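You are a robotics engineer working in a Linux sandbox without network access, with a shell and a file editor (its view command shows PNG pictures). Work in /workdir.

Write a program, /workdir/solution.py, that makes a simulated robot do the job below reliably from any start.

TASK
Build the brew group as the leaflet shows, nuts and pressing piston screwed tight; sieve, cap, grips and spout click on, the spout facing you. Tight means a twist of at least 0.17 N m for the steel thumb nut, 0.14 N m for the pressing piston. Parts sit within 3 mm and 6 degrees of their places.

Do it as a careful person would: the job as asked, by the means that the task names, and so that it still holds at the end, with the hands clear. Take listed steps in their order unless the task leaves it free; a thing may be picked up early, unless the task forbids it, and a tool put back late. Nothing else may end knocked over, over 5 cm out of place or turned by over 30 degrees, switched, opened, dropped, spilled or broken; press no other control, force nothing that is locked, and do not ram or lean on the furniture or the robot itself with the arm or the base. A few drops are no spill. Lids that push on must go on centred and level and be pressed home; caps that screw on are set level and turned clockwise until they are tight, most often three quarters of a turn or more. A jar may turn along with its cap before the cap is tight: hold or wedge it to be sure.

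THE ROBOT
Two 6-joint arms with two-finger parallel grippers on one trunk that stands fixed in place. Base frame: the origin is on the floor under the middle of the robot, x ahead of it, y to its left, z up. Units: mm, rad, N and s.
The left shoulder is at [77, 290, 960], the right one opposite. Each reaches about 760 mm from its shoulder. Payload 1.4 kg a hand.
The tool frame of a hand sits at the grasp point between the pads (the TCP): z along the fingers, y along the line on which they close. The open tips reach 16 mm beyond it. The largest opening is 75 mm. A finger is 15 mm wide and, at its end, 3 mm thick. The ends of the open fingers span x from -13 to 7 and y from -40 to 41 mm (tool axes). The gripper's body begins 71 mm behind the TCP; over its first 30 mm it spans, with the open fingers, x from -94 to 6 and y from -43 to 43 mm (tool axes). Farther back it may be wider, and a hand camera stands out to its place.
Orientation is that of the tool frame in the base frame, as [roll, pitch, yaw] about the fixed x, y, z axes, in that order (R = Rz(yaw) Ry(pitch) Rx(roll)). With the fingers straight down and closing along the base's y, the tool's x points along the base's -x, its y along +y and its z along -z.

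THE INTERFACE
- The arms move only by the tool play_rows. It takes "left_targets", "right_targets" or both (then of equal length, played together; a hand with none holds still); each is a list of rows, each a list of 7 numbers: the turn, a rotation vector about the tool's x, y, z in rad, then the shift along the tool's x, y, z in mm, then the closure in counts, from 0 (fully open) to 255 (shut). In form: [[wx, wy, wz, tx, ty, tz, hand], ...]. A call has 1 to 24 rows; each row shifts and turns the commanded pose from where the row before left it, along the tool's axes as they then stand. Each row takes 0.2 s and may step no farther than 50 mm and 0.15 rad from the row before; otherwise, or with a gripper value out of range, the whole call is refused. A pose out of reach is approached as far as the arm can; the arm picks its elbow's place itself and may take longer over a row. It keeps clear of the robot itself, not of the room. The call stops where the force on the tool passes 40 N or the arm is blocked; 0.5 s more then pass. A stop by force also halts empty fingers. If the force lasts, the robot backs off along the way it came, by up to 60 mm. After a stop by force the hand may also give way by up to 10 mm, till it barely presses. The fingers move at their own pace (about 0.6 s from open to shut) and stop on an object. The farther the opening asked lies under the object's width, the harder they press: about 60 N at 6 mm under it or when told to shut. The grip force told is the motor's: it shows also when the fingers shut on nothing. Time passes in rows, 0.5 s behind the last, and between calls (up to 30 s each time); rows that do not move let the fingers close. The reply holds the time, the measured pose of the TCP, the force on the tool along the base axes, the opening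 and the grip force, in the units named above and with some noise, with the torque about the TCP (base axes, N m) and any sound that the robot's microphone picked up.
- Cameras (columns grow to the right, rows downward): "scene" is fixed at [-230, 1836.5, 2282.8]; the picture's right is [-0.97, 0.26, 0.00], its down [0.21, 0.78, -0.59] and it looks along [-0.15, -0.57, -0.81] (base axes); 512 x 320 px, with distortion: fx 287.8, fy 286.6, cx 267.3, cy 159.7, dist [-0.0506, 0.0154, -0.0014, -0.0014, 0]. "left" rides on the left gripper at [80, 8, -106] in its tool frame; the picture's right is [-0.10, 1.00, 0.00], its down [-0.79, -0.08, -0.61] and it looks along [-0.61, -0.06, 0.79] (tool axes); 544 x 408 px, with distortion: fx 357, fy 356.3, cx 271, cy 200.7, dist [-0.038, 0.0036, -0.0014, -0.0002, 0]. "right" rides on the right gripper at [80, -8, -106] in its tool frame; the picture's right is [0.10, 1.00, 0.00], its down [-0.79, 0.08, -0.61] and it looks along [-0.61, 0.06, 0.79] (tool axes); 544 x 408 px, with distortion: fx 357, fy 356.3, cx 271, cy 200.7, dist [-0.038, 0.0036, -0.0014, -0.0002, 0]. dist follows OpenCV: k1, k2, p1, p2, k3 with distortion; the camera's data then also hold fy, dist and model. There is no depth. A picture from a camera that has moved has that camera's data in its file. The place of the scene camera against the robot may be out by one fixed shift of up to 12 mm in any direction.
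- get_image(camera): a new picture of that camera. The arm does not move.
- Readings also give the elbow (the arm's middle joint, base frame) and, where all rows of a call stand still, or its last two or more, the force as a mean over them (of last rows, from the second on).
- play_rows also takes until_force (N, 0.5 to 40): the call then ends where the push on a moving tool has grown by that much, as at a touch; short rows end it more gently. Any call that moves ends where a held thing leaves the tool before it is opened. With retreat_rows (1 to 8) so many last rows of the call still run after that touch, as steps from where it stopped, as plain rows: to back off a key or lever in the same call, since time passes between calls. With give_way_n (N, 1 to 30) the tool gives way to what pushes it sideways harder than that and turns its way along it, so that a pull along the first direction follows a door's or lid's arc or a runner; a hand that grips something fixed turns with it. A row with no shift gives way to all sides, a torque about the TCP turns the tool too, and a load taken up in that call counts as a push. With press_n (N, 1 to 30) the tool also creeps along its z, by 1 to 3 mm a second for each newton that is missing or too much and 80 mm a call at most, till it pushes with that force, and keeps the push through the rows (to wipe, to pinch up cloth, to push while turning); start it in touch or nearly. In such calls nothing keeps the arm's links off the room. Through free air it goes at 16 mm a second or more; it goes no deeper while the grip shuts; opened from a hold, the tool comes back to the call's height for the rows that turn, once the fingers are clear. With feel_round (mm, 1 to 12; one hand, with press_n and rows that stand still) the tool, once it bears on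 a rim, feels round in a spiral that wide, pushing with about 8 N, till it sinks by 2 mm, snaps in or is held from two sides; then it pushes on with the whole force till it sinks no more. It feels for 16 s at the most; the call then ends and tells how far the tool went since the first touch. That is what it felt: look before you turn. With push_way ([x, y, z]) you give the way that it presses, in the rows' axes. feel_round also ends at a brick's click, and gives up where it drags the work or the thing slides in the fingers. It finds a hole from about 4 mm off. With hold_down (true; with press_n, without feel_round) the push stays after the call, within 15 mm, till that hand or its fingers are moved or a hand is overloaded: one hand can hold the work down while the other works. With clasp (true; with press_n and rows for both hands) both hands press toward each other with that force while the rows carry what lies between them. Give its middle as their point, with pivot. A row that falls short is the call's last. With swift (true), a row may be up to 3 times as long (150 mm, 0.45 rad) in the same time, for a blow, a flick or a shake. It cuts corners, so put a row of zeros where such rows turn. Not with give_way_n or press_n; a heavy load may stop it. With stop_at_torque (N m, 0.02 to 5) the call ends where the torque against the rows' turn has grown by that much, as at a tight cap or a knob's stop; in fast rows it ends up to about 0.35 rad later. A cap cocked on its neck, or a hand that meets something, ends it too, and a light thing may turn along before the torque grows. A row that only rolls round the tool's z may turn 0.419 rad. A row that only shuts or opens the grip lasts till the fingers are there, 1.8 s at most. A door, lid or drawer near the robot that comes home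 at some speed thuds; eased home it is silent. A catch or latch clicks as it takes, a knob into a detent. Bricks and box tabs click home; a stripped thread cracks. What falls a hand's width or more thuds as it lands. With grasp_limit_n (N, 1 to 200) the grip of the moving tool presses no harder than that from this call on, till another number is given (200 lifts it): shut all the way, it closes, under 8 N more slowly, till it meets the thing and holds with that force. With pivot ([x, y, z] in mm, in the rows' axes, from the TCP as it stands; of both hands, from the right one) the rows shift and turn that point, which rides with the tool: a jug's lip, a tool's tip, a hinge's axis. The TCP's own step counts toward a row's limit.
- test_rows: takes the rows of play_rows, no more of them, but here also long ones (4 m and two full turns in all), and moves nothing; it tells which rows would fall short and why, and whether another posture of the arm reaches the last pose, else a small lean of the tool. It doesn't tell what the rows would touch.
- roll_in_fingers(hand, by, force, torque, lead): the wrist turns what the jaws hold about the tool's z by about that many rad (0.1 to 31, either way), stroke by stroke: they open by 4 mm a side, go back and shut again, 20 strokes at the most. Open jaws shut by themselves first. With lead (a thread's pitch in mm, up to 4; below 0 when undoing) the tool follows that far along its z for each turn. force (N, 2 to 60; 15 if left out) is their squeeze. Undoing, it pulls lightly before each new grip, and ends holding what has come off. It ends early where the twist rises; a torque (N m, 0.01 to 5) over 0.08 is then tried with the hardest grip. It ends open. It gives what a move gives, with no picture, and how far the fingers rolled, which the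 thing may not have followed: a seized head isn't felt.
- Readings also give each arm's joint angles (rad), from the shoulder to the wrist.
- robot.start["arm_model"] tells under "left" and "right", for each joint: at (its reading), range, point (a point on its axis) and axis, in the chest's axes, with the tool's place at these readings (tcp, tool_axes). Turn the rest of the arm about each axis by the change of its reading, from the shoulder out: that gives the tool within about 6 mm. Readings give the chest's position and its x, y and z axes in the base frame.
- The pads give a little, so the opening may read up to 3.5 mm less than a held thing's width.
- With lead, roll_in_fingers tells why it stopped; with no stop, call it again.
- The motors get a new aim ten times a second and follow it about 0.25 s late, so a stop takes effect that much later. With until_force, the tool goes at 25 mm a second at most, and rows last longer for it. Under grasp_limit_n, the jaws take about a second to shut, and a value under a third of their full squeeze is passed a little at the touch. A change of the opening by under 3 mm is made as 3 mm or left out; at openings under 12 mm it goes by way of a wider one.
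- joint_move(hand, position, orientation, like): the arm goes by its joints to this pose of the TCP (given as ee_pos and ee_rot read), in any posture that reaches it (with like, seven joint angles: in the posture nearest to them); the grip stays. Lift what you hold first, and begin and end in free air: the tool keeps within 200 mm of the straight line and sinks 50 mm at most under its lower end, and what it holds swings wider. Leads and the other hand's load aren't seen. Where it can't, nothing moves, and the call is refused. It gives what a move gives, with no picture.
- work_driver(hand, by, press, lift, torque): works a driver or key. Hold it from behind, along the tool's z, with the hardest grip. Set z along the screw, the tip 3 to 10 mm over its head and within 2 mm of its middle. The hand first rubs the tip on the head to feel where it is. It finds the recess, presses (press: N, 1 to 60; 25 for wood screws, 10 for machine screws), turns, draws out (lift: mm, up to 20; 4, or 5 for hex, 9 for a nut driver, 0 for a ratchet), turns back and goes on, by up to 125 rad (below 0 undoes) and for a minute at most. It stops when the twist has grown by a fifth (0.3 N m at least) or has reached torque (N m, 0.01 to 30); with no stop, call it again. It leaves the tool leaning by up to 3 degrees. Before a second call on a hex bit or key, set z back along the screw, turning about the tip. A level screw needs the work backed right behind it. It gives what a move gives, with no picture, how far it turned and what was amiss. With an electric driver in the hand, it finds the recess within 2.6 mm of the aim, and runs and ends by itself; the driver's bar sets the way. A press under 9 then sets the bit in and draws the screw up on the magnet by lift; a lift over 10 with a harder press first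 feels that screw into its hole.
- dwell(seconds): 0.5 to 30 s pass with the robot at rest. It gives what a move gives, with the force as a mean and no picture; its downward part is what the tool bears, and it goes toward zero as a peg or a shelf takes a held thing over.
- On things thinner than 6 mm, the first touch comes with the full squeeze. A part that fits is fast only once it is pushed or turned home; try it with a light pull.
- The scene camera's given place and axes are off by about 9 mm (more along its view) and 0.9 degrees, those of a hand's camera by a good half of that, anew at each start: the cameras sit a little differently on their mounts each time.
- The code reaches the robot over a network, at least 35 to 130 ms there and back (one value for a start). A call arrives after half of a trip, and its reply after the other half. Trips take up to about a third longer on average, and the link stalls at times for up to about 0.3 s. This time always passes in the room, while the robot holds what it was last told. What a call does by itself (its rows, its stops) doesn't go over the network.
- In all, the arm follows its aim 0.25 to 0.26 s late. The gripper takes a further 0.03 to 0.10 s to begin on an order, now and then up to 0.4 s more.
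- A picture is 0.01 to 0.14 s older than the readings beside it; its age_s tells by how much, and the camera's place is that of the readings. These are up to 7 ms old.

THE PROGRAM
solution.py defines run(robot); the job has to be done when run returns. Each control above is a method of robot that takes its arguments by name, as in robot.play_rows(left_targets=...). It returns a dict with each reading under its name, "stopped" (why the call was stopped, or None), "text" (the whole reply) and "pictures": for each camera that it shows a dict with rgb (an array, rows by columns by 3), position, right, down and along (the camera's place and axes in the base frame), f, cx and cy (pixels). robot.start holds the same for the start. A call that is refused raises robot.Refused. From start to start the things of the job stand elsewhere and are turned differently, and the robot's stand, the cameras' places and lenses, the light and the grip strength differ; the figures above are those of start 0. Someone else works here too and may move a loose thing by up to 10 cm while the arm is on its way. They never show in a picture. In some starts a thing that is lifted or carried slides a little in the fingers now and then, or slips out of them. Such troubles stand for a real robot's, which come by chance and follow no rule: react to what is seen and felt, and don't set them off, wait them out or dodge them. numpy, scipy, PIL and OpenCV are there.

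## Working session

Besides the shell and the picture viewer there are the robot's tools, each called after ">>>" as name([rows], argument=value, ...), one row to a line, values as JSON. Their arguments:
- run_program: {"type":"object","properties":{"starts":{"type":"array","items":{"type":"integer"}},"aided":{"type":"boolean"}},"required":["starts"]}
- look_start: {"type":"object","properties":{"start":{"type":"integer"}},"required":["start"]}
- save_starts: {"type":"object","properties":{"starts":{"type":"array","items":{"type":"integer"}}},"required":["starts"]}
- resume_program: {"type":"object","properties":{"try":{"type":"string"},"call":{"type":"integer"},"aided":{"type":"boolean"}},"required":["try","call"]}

Start 0 reads:
time: 0.0
left_ee_pos: [307.9, 131.5, 1008.8]
left_ee_rot: [3.137, 0.005, 3.129]
left_contact_force: [0.4, 0.2, 0.7]
left_ft_torque: [0.01, 0.0, 0.01]
left_gripper_width: 74.9
left_grasp_force: 0.1
left_joint angles: [0.529, 0.255, 0.0, 1.421, 1.463, 1.578, 0.517]
left_elbow: [134.9, 256.0, 1215.0]
right_ee_pos: [273.9, -441.3, 958.8]
right_ee_rot: [-3.136, -0.014, 3.131]
right_contact_force: [0.8, -0.3, 0.9]
right_ft_torque: [-0.04, 0.02, -0.02]
right_gripper_width: 74.9
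right_grasp_force: 0.1
right_joint angles: [-0.497, 0.098, 0.0, 1.81, 1.244, 1.581, -0.485]
right_elbow: [100.0, -322.0, 1222.8]
chest position: [-0.0, 0.0, 960.0]
chest axes: [[1.0, 0.0, 0.0], [0.0, 1.0, 0.0], [0.0, 0.0, 1.0]]
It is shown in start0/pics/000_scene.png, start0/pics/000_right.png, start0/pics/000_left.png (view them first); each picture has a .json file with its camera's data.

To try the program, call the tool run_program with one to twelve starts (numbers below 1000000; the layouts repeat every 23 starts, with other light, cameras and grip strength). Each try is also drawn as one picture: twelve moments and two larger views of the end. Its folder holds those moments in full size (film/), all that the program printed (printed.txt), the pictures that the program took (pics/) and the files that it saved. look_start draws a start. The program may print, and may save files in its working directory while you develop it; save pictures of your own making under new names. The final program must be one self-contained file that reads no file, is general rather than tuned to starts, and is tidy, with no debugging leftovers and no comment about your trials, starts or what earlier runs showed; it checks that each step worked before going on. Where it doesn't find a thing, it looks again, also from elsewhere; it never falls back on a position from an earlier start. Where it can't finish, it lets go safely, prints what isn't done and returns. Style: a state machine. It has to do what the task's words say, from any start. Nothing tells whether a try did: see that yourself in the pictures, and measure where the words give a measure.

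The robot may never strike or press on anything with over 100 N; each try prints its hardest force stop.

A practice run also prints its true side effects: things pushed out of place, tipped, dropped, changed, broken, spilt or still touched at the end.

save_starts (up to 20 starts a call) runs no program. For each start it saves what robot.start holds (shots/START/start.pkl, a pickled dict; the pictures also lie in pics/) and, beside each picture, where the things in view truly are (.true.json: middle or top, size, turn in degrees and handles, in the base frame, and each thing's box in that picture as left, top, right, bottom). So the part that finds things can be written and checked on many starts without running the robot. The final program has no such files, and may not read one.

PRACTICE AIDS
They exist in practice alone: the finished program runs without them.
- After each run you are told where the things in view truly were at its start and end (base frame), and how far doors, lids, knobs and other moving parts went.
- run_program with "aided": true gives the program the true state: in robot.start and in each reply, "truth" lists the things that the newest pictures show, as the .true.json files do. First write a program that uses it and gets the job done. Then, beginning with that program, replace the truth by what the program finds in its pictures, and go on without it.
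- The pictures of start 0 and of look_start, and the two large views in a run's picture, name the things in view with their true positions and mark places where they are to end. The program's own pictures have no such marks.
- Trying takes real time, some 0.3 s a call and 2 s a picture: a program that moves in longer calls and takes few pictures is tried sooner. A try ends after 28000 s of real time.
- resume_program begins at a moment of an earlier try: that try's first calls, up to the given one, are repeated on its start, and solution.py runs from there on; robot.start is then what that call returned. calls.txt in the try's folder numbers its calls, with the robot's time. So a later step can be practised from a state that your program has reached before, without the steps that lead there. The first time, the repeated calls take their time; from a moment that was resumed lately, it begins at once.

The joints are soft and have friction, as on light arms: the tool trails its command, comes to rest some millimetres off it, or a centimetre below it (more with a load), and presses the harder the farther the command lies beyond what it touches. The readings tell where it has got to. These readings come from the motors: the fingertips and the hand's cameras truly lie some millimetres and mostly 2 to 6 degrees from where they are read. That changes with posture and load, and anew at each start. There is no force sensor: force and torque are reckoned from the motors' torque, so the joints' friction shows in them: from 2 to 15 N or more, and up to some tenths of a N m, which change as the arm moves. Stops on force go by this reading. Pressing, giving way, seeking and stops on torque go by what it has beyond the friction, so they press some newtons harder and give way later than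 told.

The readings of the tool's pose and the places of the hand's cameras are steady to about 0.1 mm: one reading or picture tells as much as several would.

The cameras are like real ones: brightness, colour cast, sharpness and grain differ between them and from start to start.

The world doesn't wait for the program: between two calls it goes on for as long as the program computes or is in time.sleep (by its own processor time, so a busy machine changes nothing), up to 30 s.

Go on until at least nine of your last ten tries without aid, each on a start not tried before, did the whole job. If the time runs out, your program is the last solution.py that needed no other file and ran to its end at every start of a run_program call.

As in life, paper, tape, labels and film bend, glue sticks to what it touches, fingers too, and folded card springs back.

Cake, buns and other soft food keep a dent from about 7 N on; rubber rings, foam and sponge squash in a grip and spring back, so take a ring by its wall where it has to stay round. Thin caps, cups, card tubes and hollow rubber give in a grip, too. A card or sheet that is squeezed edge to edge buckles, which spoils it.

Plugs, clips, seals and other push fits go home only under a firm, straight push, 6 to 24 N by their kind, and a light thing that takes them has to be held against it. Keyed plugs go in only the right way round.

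```bash
cd /workdir; ls -laR . | head -50; for f in start0/pics/*.json; do echo $f; cat $f; echo; done; nproc; free -g; python3 -V
```

```text
.:
total 16
drwxr-xr-x  4 agent agent 4096 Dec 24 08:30 .
drwxr-xr-x 22 root  root  4096 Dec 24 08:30 ..
drwxr-xr-x  2 agent agent 4096 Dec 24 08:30 pics
drwxr-xr-x  3 agent agent 4096 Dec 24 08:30 start0

./pics:
total 8
drwxr-xr-x 2 agent agent 4096 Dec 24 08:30 .
drwxr-xr-x 4 agent agent 4096 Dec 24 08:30 ..

./start0:
total 12
drwxr-xr-x 3 agent agent 4096 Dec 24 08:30 .
drwxr-xr-x 4 agent agent 4096 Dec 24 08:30 ..
drwxr-xr-x 2 agent agent 4096 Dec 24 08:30 pics

./start0/pics:
total 844
drwxr-xr-x 2 agent agent   4096 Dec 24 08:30 .
drwxr-xr-x 3 agent agent   4096 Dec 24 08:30 ..
-rw-r--r-- 1 agent agent    276 Jan  1  1970 000_left.json
-rw-r--r-- 1 agent agent 295212 Jan  1  1970 000_left.png
-rw-r--r-- 1 agent agent    274 Jan  1  1970 000_right.json
-rw-r--r-- 1 agent agent 245953 Jan  1  1970 000_right.png
-rw-r--r-- 1 agent agent    278 Jan  1  1970 000_scene.json
-rw-r--r-- 1 agent agent 291435 Jan  1  1970 000_scene.png
start0/pics/000_left.json
{"position": [227.2, 140.0, 1115.1], "right": [0.1063, 0.9943, 0.0042], "down": [0.7837, -0.0863, 0.6152], "along": [0.6121, -0.0622, -0.7884], "f": 357.0, "cx": 271.0, "cy": 200.7, "fy": 356.3, "dist": [-0.038, 0.0036, -0.0014, -0.0002, 0], "model": "radial", "age_s": 0.046}
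start0/pics/000_right.json
{"position": [195.8, -447.5, 1066.2], "right": [-0.0896, 0.9959, -0.0042], "down": [0.7966, 0.0742, 0.6], "along": [0.5979, 0.0504, -0.7999], "f": 357.0, "cx": 271.0, "cy": 200.7, "fy": 356.3, "dist": [-0.038, 0.0036, -0.0014, -0.0002, 0], "model": "radial", "age_s": 0.043}
start0/pics/000_scene.json
{"position": [-230.0, 1836.5, 2282.8], "right": [-0.9664, 0.2571, 0.0], "down": [0.2077, 0.7807, -0.5893], "along": [-0.1515, -0.5695, -0.8079], "f": 287.8, "cx": 267.3, "cy": 159.7, "fy": 286.6, "dist": [-0.0506, 0.0154, -0.0014, -0.0014, 0], "model": "radial", "age_s": 0.033}
2
               total        used        free      shared  buff/cache   available
Mem:               3           0           3           0           0           3
Swap:              0           0           0
Python 3.13.15
```

View /workdir/start0/pics/000_scene.png

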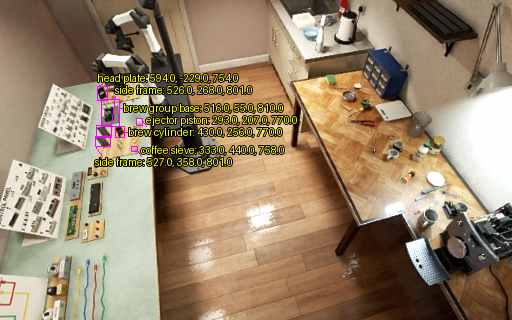

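View /workdir/start0/pics/000_right.png

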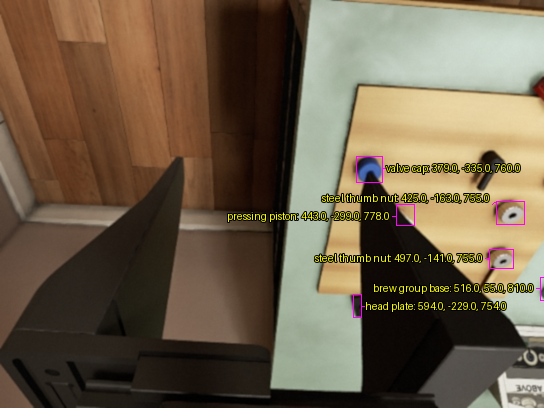

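View /workdir/start0/pics/000_left.png

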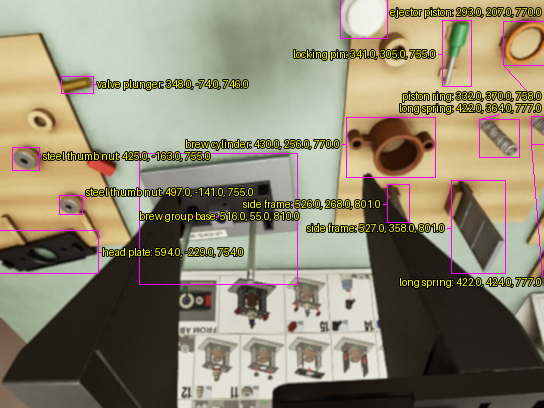

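>>> save_starts(starts=[0,1,2,3,4,5,6,7,8,9,10,11,12,13,14,15,16,17,18,19])

```text
shots/0: start.pkl, pics/000_scene.true.json, pics/000_right.true.json, pics/000_left.true.json
shots/1: start.pkl, pics/000_scene.true.json, pics/000_right.true.json, pics/000_left.true.json
shots/2: start.pkl, pics/000_scene.true.json, pics/000_right.true.json, pics/000_left.true.json
shots/3: start.pkl, pics/000_scene.true.json, pics/000_right.true.json, pics/000_left.true.json
shots/4: start.pkl, pics/000_scene.true.json, pics/000_right.true.json, pics/000_left.true.json
shots/5: start.pkl, pics/000_scene.true.json, pics/000_right.true.json, pics/000_left.true.json
shots/6: start.pkl, pics/000_scene.true.json, pics/000_right.true.json, pics/000_left.true.json
shots/7: start.pkl, pics/000_scene.true.json, pics/000_right.true.json, pics/000_left.true.json
shots/8: start.pkl, pics/000_scene.true.json, pics/000_right.true.json, pics/000_left.true.json
shots/9: start.pkl, pics/000_scene.true.json, pics/000_right.true.json, pics/000_left.true.json
shots/10: start.pkl, pics/000_scene.true.json, pics/000_right.true.json, pics/000_left.true.json
shots/11: start.pkl, pics/000_scene.true.json, pics/000_right.true.json, pics/000_left.true.json
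shots/12: start.pkl, pics/000_scene.true.json, pics/000_right.true.json, pics/000_left.true.json
shots/13: start.pkl, pics/000_scene.true.json, pics/000_right.true.json, pics/000_left.true.json
shots/14: start.pkl, pics/000_scene.true.json, pics/000_right.true.json, pics/000_left.true.json
shots/15: start.pkl, pics/000_scene.true.json, pics/000_right.true.json, pics/000_left.true.json
shots/16: start.pkl, pics/000_scene.true.json, pics/000_right.true.json, pics/000_left.true.json
shots/17: start.pkl, pics/000_scene.true.json, pics/000_right.true.json, pics/000_left.true.json
shots/18: start.pkl, pics/000_scene.true.json, pics/000_right.true.json, pics/000_left.true.json
shots/19: start.pkl, pics/000_scene.true.json, pics/000_right.true.json, pics/000_left.true.json
```

>>> look_start(start=1)

```text
time: 0.0
left_ee_pos: [256.5, 467.7, 960.0]
left_ee_rot: [-3.14, -0.009, -3.129]
left_contact_force: [0.4, 0.1, 0.0]
left_ft_torque: [0.0, 0.01, 0.0]
left_gripper_width: 75.0
left_grasp_force: 0.1
left_joint angles: [-0.607, 0.093, 0.0, 1.81, 1.248, 1.574, -0.597]
left_elbow: [95.9, 325.0, 1223.1]
right_ee_pos: [306.6, -126.9, 987.1]
right_ee_rot: [3.131, -0.005, -3.128]
right_contact_force: [-0.9, 0.8, 0.2]
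right_ft_torque: [0.02, 0.0, 0.03]
right_gripper_width: 75.0
right_grasp_force: 0.1
right_joint angles: [0.532, 0.253, 0.0, 1.511, 1.375, 1.559, 0.52]
right_elbow: [133.8, -256.0, 1216.1]
chest position: [0.2, 0.1, 960.0]
chest axes: [[1.0, 0.0, 0.0], [0.0, 1.0, 0.0], [0.0, 0.0, 1.0]]
pictures: runs/002_start1/pics/000_scene.png, runs/002_start1/pics/000_right.png, runs/002_start1/pics/000_left.png
```

```bash
cd /workdir; ls -R shots/0 runs; for f in shots/0/pics/*.true.json; do echo $f; cat $f; echo; done; python3 -c "
import pickle
d=pickle.load(open('shots/0/start.pkl','rb'))
for k,v in d.items():
    if k=='pictures':
        for c,p in v.items(): print(c,{a:(b if a!='rgb' else b.shape) for a,b in p.items()})
    else: print(k,v)
"
```

```text
runs:
002_start1

runs/002_start1:
pics

runs/002_start1/pics:
000_left.json
000_left.png
000_right.json
000_right.png
000_scene.json
000_scene.png

shots/0:
pics
start.pkl

shots/0/pics:
000_left.json
000_left.png
000_left.true.json
000_right.json
000_right.png
000_right.true.json
000_scene.json
000_scene.png
000_scene.true.json
shots/0/pics/000_left.true.json
{"time_s": 0.0, "things": [{"name": "brew group base", "centre": [516.0, 55.0, 810.0], "size": [184.0, 124.0, 140.0], "yaw": 93.0, "tilt": 0, "foot_top_z": [740.0, 880.0], "box": [139, 153, 297, 284]}, {"name": "ejector piston", "centre": [293.0, 207.0, 770.0], "size": [38.0, 38.0, 45.0], "yaw": 35.0, "tilt": 0, "foot_top_z": [748.0, 793.0], "box": [340, -13, 387, 38]}, {"name": "locking pin", "centre": [341.0, 305.0, 755.0], "size": [14.0, 60.0, 14.0], "yaw": -91.0, "tilt": 0, "foot_top_z": [748.0, 762.0], "box": [442, 20, 471, 86]}, {"name": "piston ring", "centre": [332.0, 370.0, 758.0], "size": [39.0, 39.0, 6.0], "yaw": -91.0, "tilt": 0, "foot_top_z": [755.0, 761.0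], "box": [503, 21, 549, 65]}, {"name": "brew cylinder", "centre": [430.0, 256.0, 770.0], "size": [96.0, 52.0, 44.0], "yaw": 85.0, "tilt": 0, "foot_top_z": [748.0, 792.0], "box": [346, 117, 435, 177]}, {"name": "long spring", "centre": [422.0, 364.0, 777.0], "size": [14.0, 14.0, 58.0], "yaw": -91.0, "tilt": 0, "foot_top_z": [748.0, 806.0], "box": [479, 119, 519, 157]}, {"name": "side frame", "centre": [527.0, 358.0, 801.0], "size": [6.0, 52.0, 106.0], "yaw": -91.0, "tilt": 0, "foot_top_z": [748.0, 854.0], "box": [451, 180, 505, 273]}, {"name": "long spring", "centre": [422.0, 424.0, 777.0], "size": [14.0, 14.0, 58.0], "yaw": -91.0, "tilt": 0, "foot_top_z": [748.0, 806.0], "box": [531, 116, 553, 144]}, {"name": "side frame", "centre": [526.0, 268.0, 801.0], "size": [6.0, 52.0, 106.0], "yaw": -91.0, "tilt": 0, "foot_top_z": [748.0, 854.0], "box": [387, 184, 409, 222]}, {"name": "head plate", "centre": [594.0, -229.0, 754.0], "size": [152.0, 56.0, 14.0], "yaw": -75.0, "tilt": 9, "foot_top_z": [740.0, 768.0], "box": [-11, 230, 98, 273]}, {"name": "valve plunger", "centre": [348.0, -74.0, 746.0], "size": [12.0, 12.0, 30.0], "yaw": -172.0, "tilt": 90, "foot_top_z": [738.0, 753.0], "box": [61, 76, 93, 93]}, {"name": "coffee sieve", "centre": [333.0, 440.0, 758.0], "size": [38.0, 38.0, 7.0], "yaw": -91.0, "tilt": 0, "foot_top_z": [755.0, 762.0]}, {"name": "steel thumb nut", "centre": [425.0, -163.0, 755.0], "size": [25.0, 25.0, 15.0], "yaw": 60.0, "tilt": 0, "foot_top_z": [748.0, 763.0], "box": [12, 147, 39, 170]}, {"name": "steel thumb nut", "centre": [497.0, -141.0, 755.0], "size": [25.0, 25.0, 15.0], "yaw": -100.0, "tilt": 0, "foot_top_z": [748.0, 763.0], "box": [59, 195, 82, 214]}, {"name": "pressing piston", "centre": [443.0, -299.0, 778.0], "size": [46.0, 46.0, 60.0], "yaw":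 -153.0, "tilt": 0, "foot_top_z": [748.0, 808.0]}, {"name": "valve cap", "centre": [379.0, -335.0, 760.0], "size": [24.0, 24.0, 24.0], "yaw": -162.0, "tilt": 0, "foot_top_z": [748.0, 772.0]}]}
shots/0/pics/000_right.true.json
{"time_s": 0.0, "things": [{"name": "brew group base", "centre": [516.0, 55.0, 810.0], "size": [184.0, 124.0, 140.0], "yaw": 93.0, "tilt": 0, "foot_top_z": [740.0, 880.0], "box": [540, 277, 553, 300]}, {"name": "ejector piston", "centre": [293.0, 207.0, 770.0], "size": [38.0, 38.0, 45.0], "yaw": 35.0, "tilt": 0, "foot_top_z": [748.0, 793.0]}, {"name": "locking pin", "centre": [341.0, 305.0, 755.0], "size": [14.0, 60.0, 14.0], "yaw": -91.0, "tilt": 0, "foot_top_z": [748.0, 762.0]}, {"name": "piston ring", "centre": [332.0, 370.0, 758.0], "size": [39.0, 39.0, 6.0], "yaw": -91.0, "tilt": 0, "foot_top_z": [755.0, 761.0]}, {"name": "brew cylinder", "centre": [430.0, 256.0, 770.0], "size": [96.0, 52.0, 44.0], "yaw": 85.0, "tilt": 0, "foot_top_z": [748.0, 792.0]}, {"name": "long spring", "centre": [422.0, 364.0, 777.0], "size": [14.0, 14.0, 58.0], "yaw": -91.0, "tilt": 0, "foot_top_z": [748.0, 806.0]}, {"name": "side frame", "centre": [527.0, 358.0, 801.0], "size": [6.0, 52.0, 106.0], "yaw": -91.0, "tilt": 0, "foot_top_z": [748.0, 854.0]}, {"name": "long spring", "centre": [422.0, 424.0, 777.0], "size": [14.0, 14.0, 58.0], "yaw": -91.0, "tilt": 0, "foot_top_z": [748.0, 806.0]}, {"name": "side frame", "centre": [526.0, 268.0, 801.0], "size": [6.0, 52.0, 106.0], "yaw": -91.0, "tilt": 0, "foot_top_z": [748.0, 854.0]}, {"name": "head plate", "centre": [594.0, -229.0, 754.0], "size": [152.0, 56.0, 14.0], "yaw": -75.0, "tilt": 9, "foot_top_z": [740.0, 768.0], "box": [353, 294, 361, 317]}, {"name": "valve plunger", "centre": [348.0, -74.0, 746.0], "size": [12.0,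 12.0, 30.0], "yaw": -172.0, "tilt": 90, "foot_top_z": [738.0, 753.0]}, {"name": "coffee sieve", "centre": [333.0, 440.0, 758.0], "size": [38.0, 38.0, 7.0], "yaw": -91.0, "tilt": 0, "foot_top_z": [755.0, 762.0]}, {"name": "steel thumb nut", "centre": [425.0, -163.0, 755.0], "size": [25.0, 25.0, 15.0], "yaw": 60.0, "tilt": 0, "foot_top_z": [748.0, 763.0], "box": [496, 201, 524, 224]}, {"name": "steel thumb nut", "centre": [497.0, -141.0, 755.0], "size": [25.0, 25.0, 15.0], "yaw": -100.0, "tilt": 0, "foot_top_z": [748.0, 763.0], "box": [489, 249, 513, 268]}, {"name": "pressing piston", "centre": [443.0, -299.0, 778.0], "size": [46.0, 46.0, 60.0], "yaw": -153.0, "tilt": 0, "foot_top_z": [748.0, 808.0], "box": [396, 204, 414, 225]}, {"name": "valve cap", "centre": [379.0, -335.0, 760.0], "size": [24.0, 24.0, 24.0], "yaw": -162.0, "tilt": 0, "foot_top_z": [748.0, 772.0], "box": [356, 156, 382, 182]}]}
shots/0/pics/000_scene.true.json
{"time_s": 0.0, "things": [{"name": "brew group base", "centre": [516.0, 55.0, 810.0], "size": [184.0, 124.0, 140.0], "yaw": 93.0, "tilt": 0, "foot_top_z": [740.0, 880.0], "box": [101, 99, 119, 126]}, {"name": "ejector piston", "centre": [293.0, 207.0, 770.0], "size": [38.0, 38.0, 45.0], "yaw": 35.0, "tilt": 0, "foot_top_z": [748.0, 793.0], "box": [136, 118, 142, 125]}, {"name": "locking pin", "centre": [341.0, 305.0, 755.0], "size": [14.0, 60.0, 14.0], "yaw": -91.0, "tilt": 0, "foot_top_z": [748.0, 762.0]}, {"name": "piston ring", "centre": [332.0, 370.0, 758.0], "size": [39.0, 39.0, 6.0], "yaw": -91.0, "tilt": 0, "foot_top_z": [755.0, 761.0]}, {"name": "brew cylinder", "centre": [430.0, 256.0, 770.0], "size": [96.0, 52.0, 44.0], "yaw": 85.0, "tilt": 0, "foot_top_z": [748.0, 792.0], "box": [115, 126, 124, 137]}, {"name": "long spring", "centre":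 [422.0, 364.0, 777.0], "size": [14.0, 14.0, 58.0], "yaw": -91.0, "tilt": 0, "foot_top_z": [748.0, 806.0]}, {"name": "side frame", "centre": [527.0, 358.0, 801.0], "size": [6.0, 52.0, 106.0], "yaw": -91.0, "tilt": 0, "foot_top_z": [748.0, 854.0], "box": [95, 136, 110, 146]}, {"name": "long spring", "centre": [422.0, 424.0, 777.0], "size": [14.0, 14.0, 58.0], "yaw": -91.0, "tilt": 0, "foot_top_z": [748.0, 806.0]}, {"name": "side frame", "centre": [526.0, 268.0, 801.0], "size": [6.0, 52.0, 106.0], "yaw": -91.0, "tilt": 0, "foot_top_z": [748.0, 854.0], "box": [96, 125, 111, 137]}, {"name": "head plate", "centre": [594.0, -229.0, 754.0], "size": [152.0, 56.0, 14.0], "yaw": -75.0, "tilt": 9, "foot_top_z": [740.0, 768.0], "box": [97, 86, 107, 100]}, {"name": "valve plunger", "centre": [348.0, -74.0, 746.0], "size": [12.0, 12.0, 30.0], "yaw": -172.0, "tilt": 90, "foot_top_z": [738.0, 753.0]}, {"name": "coffee sieve", "centre": [333.0, 440.0, 758.0], "size": [38.0, 38.0, 7.0], "yaw": -91.0, "tilt": 0, "foot_top_z": [755.0, 762.0], "box": [131, 146, 137, 151]}, {"name": "steel thumb nut", "centre": [425.0, -163.0, 755.0], "size": [25.0, 25.0, 15.0], "yaw": 60.0, "tilt": 0, "foot_top_z": [748.0, 763.0]}, {"name": "steel thumb nut", "centre": [497.0, -141.0, 755.0], "size": [25.0, 25.0, 15.0], "yaw": -100.0, "tilt": 0, "foot_top_z": [748.0, 763.0]}, {"name": "pressing piston", "centre": [443.0, -299.0, 778.0], "size": [46.0, 46.0, 60.0], "yaw": -153.0, "tilt": 0, "foot_top_z": [748.0, 808.0]}, {"name": "valve cap", "centre": [379.0, -335.0, 760.0], "size": [24.0, 24.0, 24.0], "yaw": -162.0, "tilt": 0, "foot_top_z": [748.0, 772.0]}]}
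stopped None
text time: 0.0
left_ee_pos: [307.9, 131.5, 1008.8]
left_ee_rot: [3.137, 0.005, 3.129]
left_contact_force: [0.4, 0.2, 0.7]
left_ft_torque: [0.01, 0.0, 0.01]
left_gripper_width: 74.9
left_grasp_force: 0.1
left_joint angles: [0.529, 0.255, 0.0, 1.421, 1.463, 1.578, 0.517]
left_elbow: [134.9, 256.0, 1215.0]
right_ee_pos: [273.9, -441.3, 958.8]
right_ee_rot: [-3.136, -0.014, 3.131]
right_contact_force: [0.8, -0.3, 0.9]
right_ft_torque: [-0.04, 0.02, -0.02]
right_gripper_width: 74.9
right_grasp_force: 0.1
right_joint angles: [-0.497, 0.098, 0.0, 1.81, 1.244, 1.581, -0.485]
right_elbow: [100.0, -322.0, 1222.8]
chest position: [-0.0, 0.0, 960.0]
chest axes: [[1.0, 0.0, 0.0], [0.0, 1.0, 0.0], [0.0, 0.0, 1.0]]
time 0.0
left_ee_pos [307.9, 131.5, 1008.8]
left_ee_rot [3.137, 0.005, 3.129]
left_contact_force [0.4, 0.2, 0.7]
left_ft_torque [0.01, 0.0, 0.01]
left_gripper_width 74.9
left_grasp_force 0.1
left_joint angles [0.529, 0.255, 0.0, 1.421, 1.463, 1.578, 0.517]
left_elbow [134.9, 256.0, 1215.0]
right_ee_pos [273.9, -441.3, 958.8]
right_ee_rot [-3.136, -0.014, 3.131]
right_contact_force [0.8, -0.3, 0.9]
right_ft_torque [-0.04, 0.02, -0.02]
right_gripper_width 74.9
right_grasp_force 0.1
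right_joint angles [-0.497, 0.098, 0.0, 1.81, 1.244, 1.581, -0.485]
right_elbow [100.0, -322.0, 1222.8]
chest position [-0.0, 0.0, 960.0]
chest axes [[1.0, 0.0, 0.0], [0.0, 1.0, 0.0], [0.0, 0.0, 1.0]]
scene {'position': array([-230. , 1836.5, 2282.8]), 'right': array([-0.9664,  0.2571,  0.    ]), 'down': array([ 0.2077,  0.7807, -0.5893]), 'along': array([-0.1515, -0.5695, -0.8079]), 'f': 287.8, 'cx': 267.3, 'cy': 159.7, 'fy': 286.6, 'dist': array([-0.0506,  0.0154, -0.0014, -0.0014,  0.    ]), 'model': 'radial', 'age_s': 0.033, 'rgb': (320, 512, 3)}
right {'position': array([ 195.8, -447.5, 1066.2]), 'right': array([-0.0896,  0.9959, -0.0042]), 'down': array([0.7966, 0.0742, 0.6   ]), 'along': array([ 0.5979,  0.0504, -0.7999]), 'f': 357.0, 'cx': 271.0, 'cy': 200.7, 'fy': 356.3, 'dist': array([-0.038 ,  0.0036, -0.0014, -0.0002,  0.    ]), 'model': 'radial', 'age_s': 0.043, 'rgb': (408, 544, 3)}
left {'position': array([ 227.2,  140. , 1115.1]), 'right': array([0.1063, 0.9943, 0.0042]), 'down': array([ 0.7837, -0.0863,  0.6152]), 'along': array([ 0.6121, -0.0622, -0.7884]), 'f': 357.0, 'cx': 271.0, 'cy': 200.7, 'fy': 356.3, 'dist': array([-0.038 ,  0.0036, -0.0014, -0.0002,  0.    ]), 'model': 'radial', 'age_s': 0.046, 'rgb': (408, 544, 3)}
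arm_model {'left': {'at': [0.52866, 0.25499, 0.0, 1.4214, 1.46293, 1.5776, 0.51662], 'range': [[-2.58309, 3.01942], [-1.53589, 2.05949], [0.0, 0.0], [0.03491, 3.05433], [-1.53589, 1.53589], [0.03491, 3.10669], [-2.05949, 2.05949]], 'point': [[60.0, 300.0, -40.9], [77.3, 289.9, 0.0], [77.3, 289.9, 0.0], [134.8, 256.3, 255.5], [350.6, 130.3, 289.3], [384.9, 110.3, 215.4], [350.9, 130.4, 180.0]], 'axis': [[0.0, 0.0, -1.0], [0.5043, 0.8635, 0.0], [0.0, 0.0, 0.0], [0.5043, 0.8635, 0.0], [0.5043, 0.8635, 0.0], [0.8635, -0.5043, 0.0024], [-0.0055, -0.0047, 1.0]], 'slides': [False, False, False, False, False, False, False], 'tcp': [307.7, 131.5, 48.8], 'tool_axes': [[-0.9999, 0.012, -0.0054], [0.012, 0.9999, 0.0048], [0.0055, 0.0047, -1.0]]}, 'right': {'at': [-0.49672, 0.09774, 0.0, 1.80921, 1.24477, 1.58144, -0.48573], 'range': [[-2.58309, 3.01942], [-1.53589, 2.05949], [0.0, 0.0], [0.03491, 3.05433], [-1.53589, 1.53589], [0.03491, 3.10669], [-2.05949, 2.05949]], 'point': [[60.0, -300.0, -40.9], [77.6, -309.5, 0.0], [77.6, -309.5, 0.0], [100.2, -321.8, 262.7], [321.0, -441.4, 238.6], [355.0, -459.9, 164.2], [319.8, -441.3, 129.3]], 'axis': [[0.0, 0.0, 1.0], [0.4766, 0.8791, 0.0], [0.0, 0.0, 0.0], [0.4766, 0.8791, 0.0], [0.4766, 0.8791, 0.0], [-0.8791, 0.4766, 0.0101], [-0.0139, -0.0045, -0.9999]], 'slides': [False, False, False, False, False, False, False], 'tcp': [274.0, -441.4, -1.1], 'tool_axes': [[-0.9998, 0.0111, 0.0139], [0.011, 0.9999, -0.0047], [-0.0139, -0.0045, -0.9999]]}}
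```

View /workdir/runs/002_start1/pics/000_right.png

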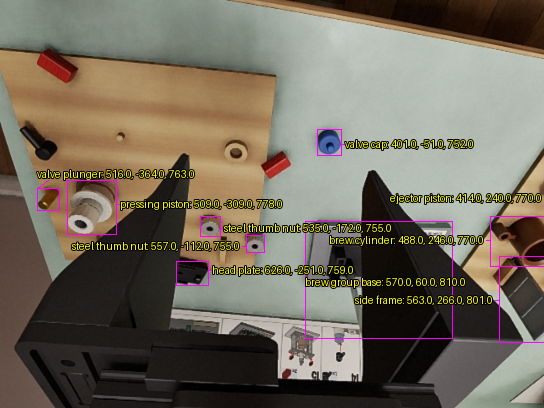

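```bash
cd /workdir; mkdir -p tools; cat > tools/tab.py <<'E'
import json,glob,collections
rows=collections.defaultdict(list)
for s in range(23):
    seen={}
    for f in glob.glob(f'shots/{s}/pics/*.true.json'):
        for t in json.load(open(f))['things']:
            seen[(t['name'],tuple(t['centre']))]=t
    for t in seen.values():
        rows[t['name']].append((s,t))
for n,l in rows.items():
    print(n, set(tuple(t['size']) for s,t in l), set(k for s,t in l for k in t))
    print('  '+'; '.join(f"{s}:{[int(v) for v in t['centre']]} y{int(t['yaw'])} t{t['tilt']}".replace(', ',',') for s,t in l))
E
python3 tools/tab.py
python3 -c "
import pickle,numpy as np,cv2
ims=[]
for s in range(8):
    d=pickle.load(open(f'shots/{s}/start.pkl','rb'))
    ims.append(np.hstack([d['pictures'][c]['rgb'][::-1,::-1] for c in ('left','right')]))
im=np.vstack([np.hstack(ims[i:i+2]) for i in range(0,8,2)])
cv2.imwrite('pics/a.png',im[...,::-1])
"
```

```text
brew group base {(184.0, 124.0, 140.0)} {'foot_top_z', 'tilt', 'size', 'yaw', 'box', 'name', 'centre'}
  0:[516,55,810] y93 t0; 1:[570,60,810] y-83 t0; 2:[544,133,810] y-7 t0; 3:[511,91,810] y-168 t0; 4:[500,126,810] y166 t0; 5:[521,151,810] y50 t0; 6:[590,129,810] y165 t0; 7:[507,104,810] y5 t0; 8:[557,31,810] y-94 t0; 9:[498,22,810] y4 t0; 10:[585,3,810] y-78 t0; 11:[543,93,810] y167 t0; 12:[486,-39,810] y-2 t0; 13:[490,94,810] y12 t0; 14:[556,34,810] y-173 t0; 15:[542,-2,810] y85 t0; 16:[489,-8,810] y-73 t0; 17:[526,109,810] y-59 t0; 18:[510,7,810] y-179 t0; 19:[571,4,810] y2 t0
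ejector piston {(38.0, 38.0, 45.0)} {'foot_top_z', 'tilt', 'size', 'yaw', 'box', 'name', 'centre'}
  0:[293,207,770] y35 t0; 1:[414,240,770] y176 t0; 2:[560,503,770] y-165 t0; 3:[334,336,762] y108 t0; 4:[336,258,770] y15 t0; 5:[357,306,770] y-29 t0; 6:[371,357,770] y175 t0; 7:[338,268,762] y-123 t0; 8:[369,239,770] y165 t0; 9:[325,537,754] y-45 t65; 10:[391,218,770] y-112 t0; 11:[442,243,770] y165 t0; 12:[349,44,762] y-129 t0; 13:[386,241,770] y-89 t0; 14:[475,414,770] y-153 t0; 15:[392,238,770] y82 t0; 16:[366,189,770] y-61 t0; 17:[371,231,762] y-91 t0; 18:[295,179,762] y43 t0; 19:[397,257,770] y-63 t0
locking pin {(14.0, 60.0, 14.0)} {'foot_top_z', 'tilt', 'size', 'yaw', 'box', 'name', 'centre'}
  0:[341,305,755] y-91 t0; 1:[346,317,755] y102 t90; 2:[369,316,755] y-50 t0; 3:[513,503,755] y63 t0; 4:[381,345,755] y-92 t0; 5:[319,390,755] y-22 t0; 6:[518,552,755] y107 t0; 7:[670,256,747] y-164 t0; 8:[611,178,747] y93 t0; 9:[411,406,755] y61 t0; 11:[411,322,755] y120 t0; 12:[328,263,748] y71 t13; 13:[674,343,747] y51 t120; 14:[393,250,755] y-91 t0; 15:[587,390,755] y-63 t0; 16:[397,236,755] y-88 t0; 17:[385,356,755] y-91 t0; 18:[310,282,755] y-115 t0
piston ring {(39.0, 39.0, 6.0)} {'foot_top_z', 'tilt', 'size', 'yaw', 'box', 'name', 'centre'}
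  0:[332,370,758] y-91 t0; 1:[369,368,758] y-91 t0; 2:[385,390,758] y-85 t0; 3:[386,405,758] y-90 t0; 4:[373,410,758] y-92 t0; 5:[336,455,758] y-90 t0; 6:[358,448,758] y-84 t0; 7:[386,405,758] y-90 t0; 8:[386,355,758] y-90 t0; 9:[297,297,758] y-85 t0; 10:[357,298,758] y-83 t0; 11:[416,395,758] y-86 t0; 12:[396,271,758] y-91 t0; 13:[384,366,758] y-89 t0; 14:[385,315,758] y-91 t0; 15:[426,305,758] y-88 t0; 16:[385,301,758] y-88 t0; 17:[376,421,758] y-91 t0; 18:[336,355,758] y-90 t0; 19:[421,317,758] y-92 t0
brew cylinder {(96.0, 52.0, 44.0)} {'foot_top_z', 'tilt', 'size', 'yaw', 'box', 'name', 'centre'}
  0:[430,256,770] y85 t0; 1:[488,246,770] y91 t0; 2:[486,277,770] y84 t0; 3:[495,274,770] y-95 t0; 4:[484,310,770] y-78 t0; 5:[426,355,770] y-90 t0; 6:[468,345,770] y-27 t0; 7:[476,305,770] y-90 t0; 8:[510,279,770] y-84 t0; 9:[399,173,770] y7 t0; 10:[459,209,770] y-83 t0; 11:[513,302,770] y-86 t0; 12:[491,150,770] y-152 t0; 13:[495,282,770] y61 t0; 14:[473,213,770] y-91 t0; 15:[527,176,770] y7 t0; 16:[478,203,770] y-88 t0; 17:[465,320,770] y-91 t0; 18:[426,255,770] y-90 t0; 19:[511,168,770] y-32 t0
long spring {(14.0, 14.0, 58.0)} {'foot_top_z', 'tilt', 'size', 'yaw', 'box', 'name', 'centre'}
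  0:[422,364,777] y-91 t0; 0:[422,424,777] y-91 t0; 1:[459,362,777] y-91 t0; 1:[460,422,777] y-91 t0; 2:[470,452,777] y-85 t0; 3:[476,400,777] y-90 t0; 3:[476,460,777] y-90 t0; 4:[463,402,777] y-92 t0; 4:[464,462,777] y-92 t0; 5:[426,450,777] y-90 t0; 6:[448,452,777] y-84 t0; 6:[442,512,777] y-84 t0; 7:[476,400,777] y-90 t0; 7:[476,460,777] y-90 t0; 8:[476,410,777] y-90 t0; 9:[387,299,777] y-85 t0; 9:[383,359,777] y-85 t0; 10:[440,363,777] y-83 t0; 11:[506,397,777] y-86 t0; 11:[501,457,777] y-86 t0; 12:[486,264,777] y-91 t0; 12:[487,324,777] y-91 t0; 13:[475,363,777] y-89 t0; 13:[474,423,777] y-89 t0; 14:[476,368,777] y-91 t0; 15:[516,303,777] y-88 t0; 15:[514,363,777] y-88 t0; 16:[475,298,777] y-88 t0; 16:[473,358,777] y-88 t0; 17:[466,415,777] y-91 t0; 17:[467,475,777] y-91 t0; 18:[426,350,777] y-90 t0; 18:[426,410,777] y-90 t0; 19:[513,369,777] y-92 t0
side frame {(6.0, 52.0, 106.0)} {'foot_top_z', 'tilt', 'size', 'yaw', 'box', 'name', 'centre'}
  0:[527,358,801] y-91 t0; 0:[526,268,801] y-91 t0; 1:[564,356,801] y-91 t0; 1:[563,266,801] y-91 t0; 2:[580,395,801] y-85 t0; 2:[587,306,801] y-85 t0; 3:[581,395,801] y-90 t0; 3:[581,305,801] y-90 t0; 4:[567,394,801] y-92 t0; 4:[565,304,801] y-92 t0; 5:[531,445,801] y-90 t0; 5:[531,355,801] y-90 t0; 6:[553,459,801] y-84 t0; 6:[562,369,801] y-84 t0; 7:[581,395,801] y-90 t0; 7:[581,305,801] y-90 t0; 8:[581,345,801] y-90 t0; 8:[581,255,801] y-90 t0; 9:[492,303,801] y-85 t0; 9:[500,213,801] y-85 t0; 10:[552,311,801] y-83 t0; 10:[563,221,801] y-83 t0; 11:[611,400,801] y-86 t0; 11:[618,310,801] y-86 t0; 12:[591,257,801] y-91 t0; 12:[590,167,801] y-91 t0; 13:[580,360,801] y-89 t0; 13:[581,270,801] y-89 t0; 14:[579,301,801] y-91 t0; 14:[578,211,801] y-91 t0; 15:[621,301,801] y-88 t0; 15:[623,211,801] y-88 t0; 16:[580,296,801] y-88 t0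; 16:[583,207,801] y-88 t0; 17:[571,409,801] y-91 t0; 17:[570,319,801] y-91 t0; 18:[531,345,801] y-90 t0; 18:[531,255,801] y-90 t0; 19:[616,301,801] y-92 t0; 19:[613,211,801] y-92 t0
head plate {(152.0, 56.0, 14.0)} {'foot_top_z', 'tilt', 'size', 'yaw', 'box', 'name', 'centre'}
  0:[594,-229,754] y-75 t9; 1:[626,-251,759] y-103 t16; 2:[587,-111,763] y-72 t6; 3:[609,-97,761] y-31 t7; 4:[583,-81,761] y178 t11; 5:[541,-90,763] y-90 t0; 6:[592,-90,763] y-89 t0; 7:[591,-140,763] y-90 t0; 8:[634,-164,759] y-67 t10; 9:[561,-241,763] y-106 t0; 10:[601,-230,763] y90 t0; 11:[698,-184,755] y78 t16; 12:[591,-290,763] y-90 t0; 13:[633,-101,757] y-64 t7; 14:[615,-291,760] y-71 t10; 15:[635,-233,763] y-86 t0; 16:[649,-150,755] y-97 t17; 17:[628,-228,761] y77 t4; 18:[586,-254,760] y103 t10; 19:[686,-280,760] y21 t10
valve plunger {(12.0, 12.0, 30.0)} {'foot_top_z', 'tilt', 'size', 'yaw', 'box', 'name', 'centre'}
  0:[348,-74,746] y-172 t90; 1:[516,-364,763] y3 t0; 2:[435,-83,763] y-96 t0; 3:[384,-181,763] y-20 t0; 4:[406,-239,763] y42 t0; 5:[360,-64,763] y105 t0; 6:[382,-193,763] y89 t0; 7:[358,-105,763] y58 t0; 9:[303,-254,763] y143 t0; 11:[475,-45,763] y-44 t0; 12:[736,-328,755] y169 t0; 13:[638,-317,763] y-86 t0; 14:[390,-165,763] y52 t0; 16:[394,-144,763] y57 t0; 17:[391,-267,763] y94 t0; 18:[569,-82,755] y176 t0; 19:[449,-375,763] y-48 t0
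coffee sieve {(38.0, 38.0, 7.0)} {'foot_top_z', 'tilt', 'size', 'yaw', 'box', 'name', 'centre'}
  0:[333,440,758] y-91 t0; 1:[370,438,758] y-91 t0; 2:[379,460,758] y-85 t0; 3:[386,475,758] y-90 t0; 4:[375,480,758] y-92 t0; 6:[351,518,758] y-84 t0; 8:[386,425,758] y-90 t0; 9:[292,367,758] y-85 t0; 10:[349,367,758] y-83 t0; 11:[410,465,758] y-86 t0; 12:[398,341,758] y-91 t0; 13:[383,436,758] y-89 t0; 14:[386,385,758] y-91 t0; 15:[423,375,758] y-88 t0; 16:[383,370,758] y-88 t0; 17:[377,491,758] y-91 t0; 18:[336,425,758] y-90 t0; 19:[423,387,758] y-92 t0
steel thumb nut {(25.0, 25.0, 15.0)} {'foot_top_z', 'tilt', 'size', 'yaw', 'box', 'name', 'centre'}
  0:[425,-163,755] y60 t0; 0:[497,-141,755] y-100 t0; 1:[535,-172,755] y-14 t0; 1:[557,-112,755] y-163 t0; 2:[483,-115,755] y86 t0; 2:[494,-173,755] y72 t0; 3:[471,-66,755] y-19 t0; 3:[501,-125,755] y-89 t0; 4:[481,-109,755] y-90 t0; 4:[494,-170,755] y0 t0; 5:[436,-22,755] y-70 t0; 6:[479,-36,755] y-5 t0; 6:[502,-87,755] y-89 t0; 7:[532,-53,755] y42 t0; 7:[524,-153,755] y31 t0; 8:[510,-146,755] y81 t0; 9:[439,-290,755] y-144 t0; 9:[440,-245,755] y-1 t0; 10:[479,-224,755] y33 t0; 10:[531,-225,755] y-4 t0; 11:[503,-133,755] y-127 t0; 12:[480,-200,755] y-121 t0; 12:[521,-244,755] y178 t0; 13:[494,-138,755] y-107 t0; 13:[492,-206,755] y-33 t0; 14:[473,-193,755] y33 t0; 14:[522,-218,755] y-165 t0; 16:[532,-182,755] y15 t0; 16:[486,-194,755] y-39 t0; 17:[548,-68,755] y90 t0; 17:[553,-149,755] y164 t0; 18:[486,-149,755] y77 t0; 18:[508,-205,755] y-168 t0
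pressing piston {(46.0, 46.0, 60.0)} {'foot_top_z', 'tilt', 'size', 'yaw', 'box', 'name', 'centre'}
  0:[443,-299,778] y-153 t0; 1:[509,-309,778] y-23 t0; 2:[491,-224,778] y-96 t0; 5:[422,-231,778] y161 t0; 6:[488,-226,778] y109 t0; 7:[501,-210,778] y-90 t0; 8:[465,-327,778] y115 t0; 9:[494,-370,778] y-174 t0; 10:[525,-305,778] y91 t0; 11:[559,-281,778] y-44 t0; 12:[518,-364,778] y-9 t0; 13:[462,-302,778] y-35 t0; 14:[474,-329,778] y81 t0; 15:[623,-362,778] y23 t0; 16:[474,-378,778] y-163 t0; 17:[511,-205,778] y-95 t0; 18:[462,-311,778] y-18 t0; 19:[543,-345,778] y-121 t0
valve cap {(24.0, 24.0, 24.0)} {'foot_top_z', 'tilt', 'size', 'yaw', 'box', 'name', 'centre'}
  0:[379,-335,760] y-162 t0; 1:[401,-51,752] y144 t0; 2:[359,-128,760] y-119 t0; 3:[385,-233,760] y-75 t0; 4:[432,-184,760] y27 t0; 5:[267,-75,750] y-167 t131; 6:[422,-190,760] y144 t0; 7:[442,-196,760] y136 t0; 8:[390,-325,760] y149 t0; 9:[359,-396,760] y31 t0; 10:[376,-230,760] y80 t0; 12:[410,-439,760] y41 t0; 13:[337,-90,752] y-55 t0; 14:[445,-391,760] y-102 t0; 15:[474,-281,760] y-49 t0; 16:[334,-209,752] y-6 t0; 17:[335,-254,752] y5 t0; 18:[376,-180,760] y-36 t0; 19:[376,-294,752] y112 t85
coffee spout {(16.0, 40.0, 19.0)} {'foot_top_z', 'tilt', 'size', 'yaw', 'box', 'name', 'centre'}
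  2:[353,-276,757] y66 t0; 3:[372,-22,746] y-179 t90; 5:[308,-179,757] y64 t0; 8:[425,-170,757] y70 t0; 10:[426,-355,757] y152 t0; 14:[329,-185,749] y-85 t0; 15:[430,-385,757] y154 t0
release grip {(14.0, 30.0, 15.0)} {'foot_top_z', 'tilt', 'size', 'yaw', 'box', 'name', 'centre'}
  4:[363,-199,755] y11 t0; 5:[305,19,753] y-4 t21; 5:[312,-144,755] y-88 t0; 7:[550,-285,755] y162 t0; 8:[327,-246,747] y11 t90; 10:[532,-384,755] y-66 t0; 10:[374,-286,755] y-20 t0; 11:[639,-25,747] y-31 t90; 15:[497,-138,754] y-7 t27; 15:[432,-196,755] y148 t0; 19:[481,-143,755] y-21 t0
brew group parts board {(270.0, 290.0, 30.0)} {'foot_top_z', 'tilt', 'size', 'yaw', 'box', 'name', 'centre'}
  8:[491,325,755] y-90 t0; 11:[523,373,755] y-86 t0; 19:[525,284,755] y-92 t0
brew group fittings board {(270.0, 290.0, 17.0)} {'foot_top_z', 'tilt', 'size', 'yaw', 'name', 'centre'}
  19:[541,-271,748] y-89 t0
trim ring {(40.0, 40.0, 6.0)} {'foot_top_z', 'tilt', 'size', 'yaw', 'box', 'name', 'centre'}
  19:[631,470,758] y-90 t0
```

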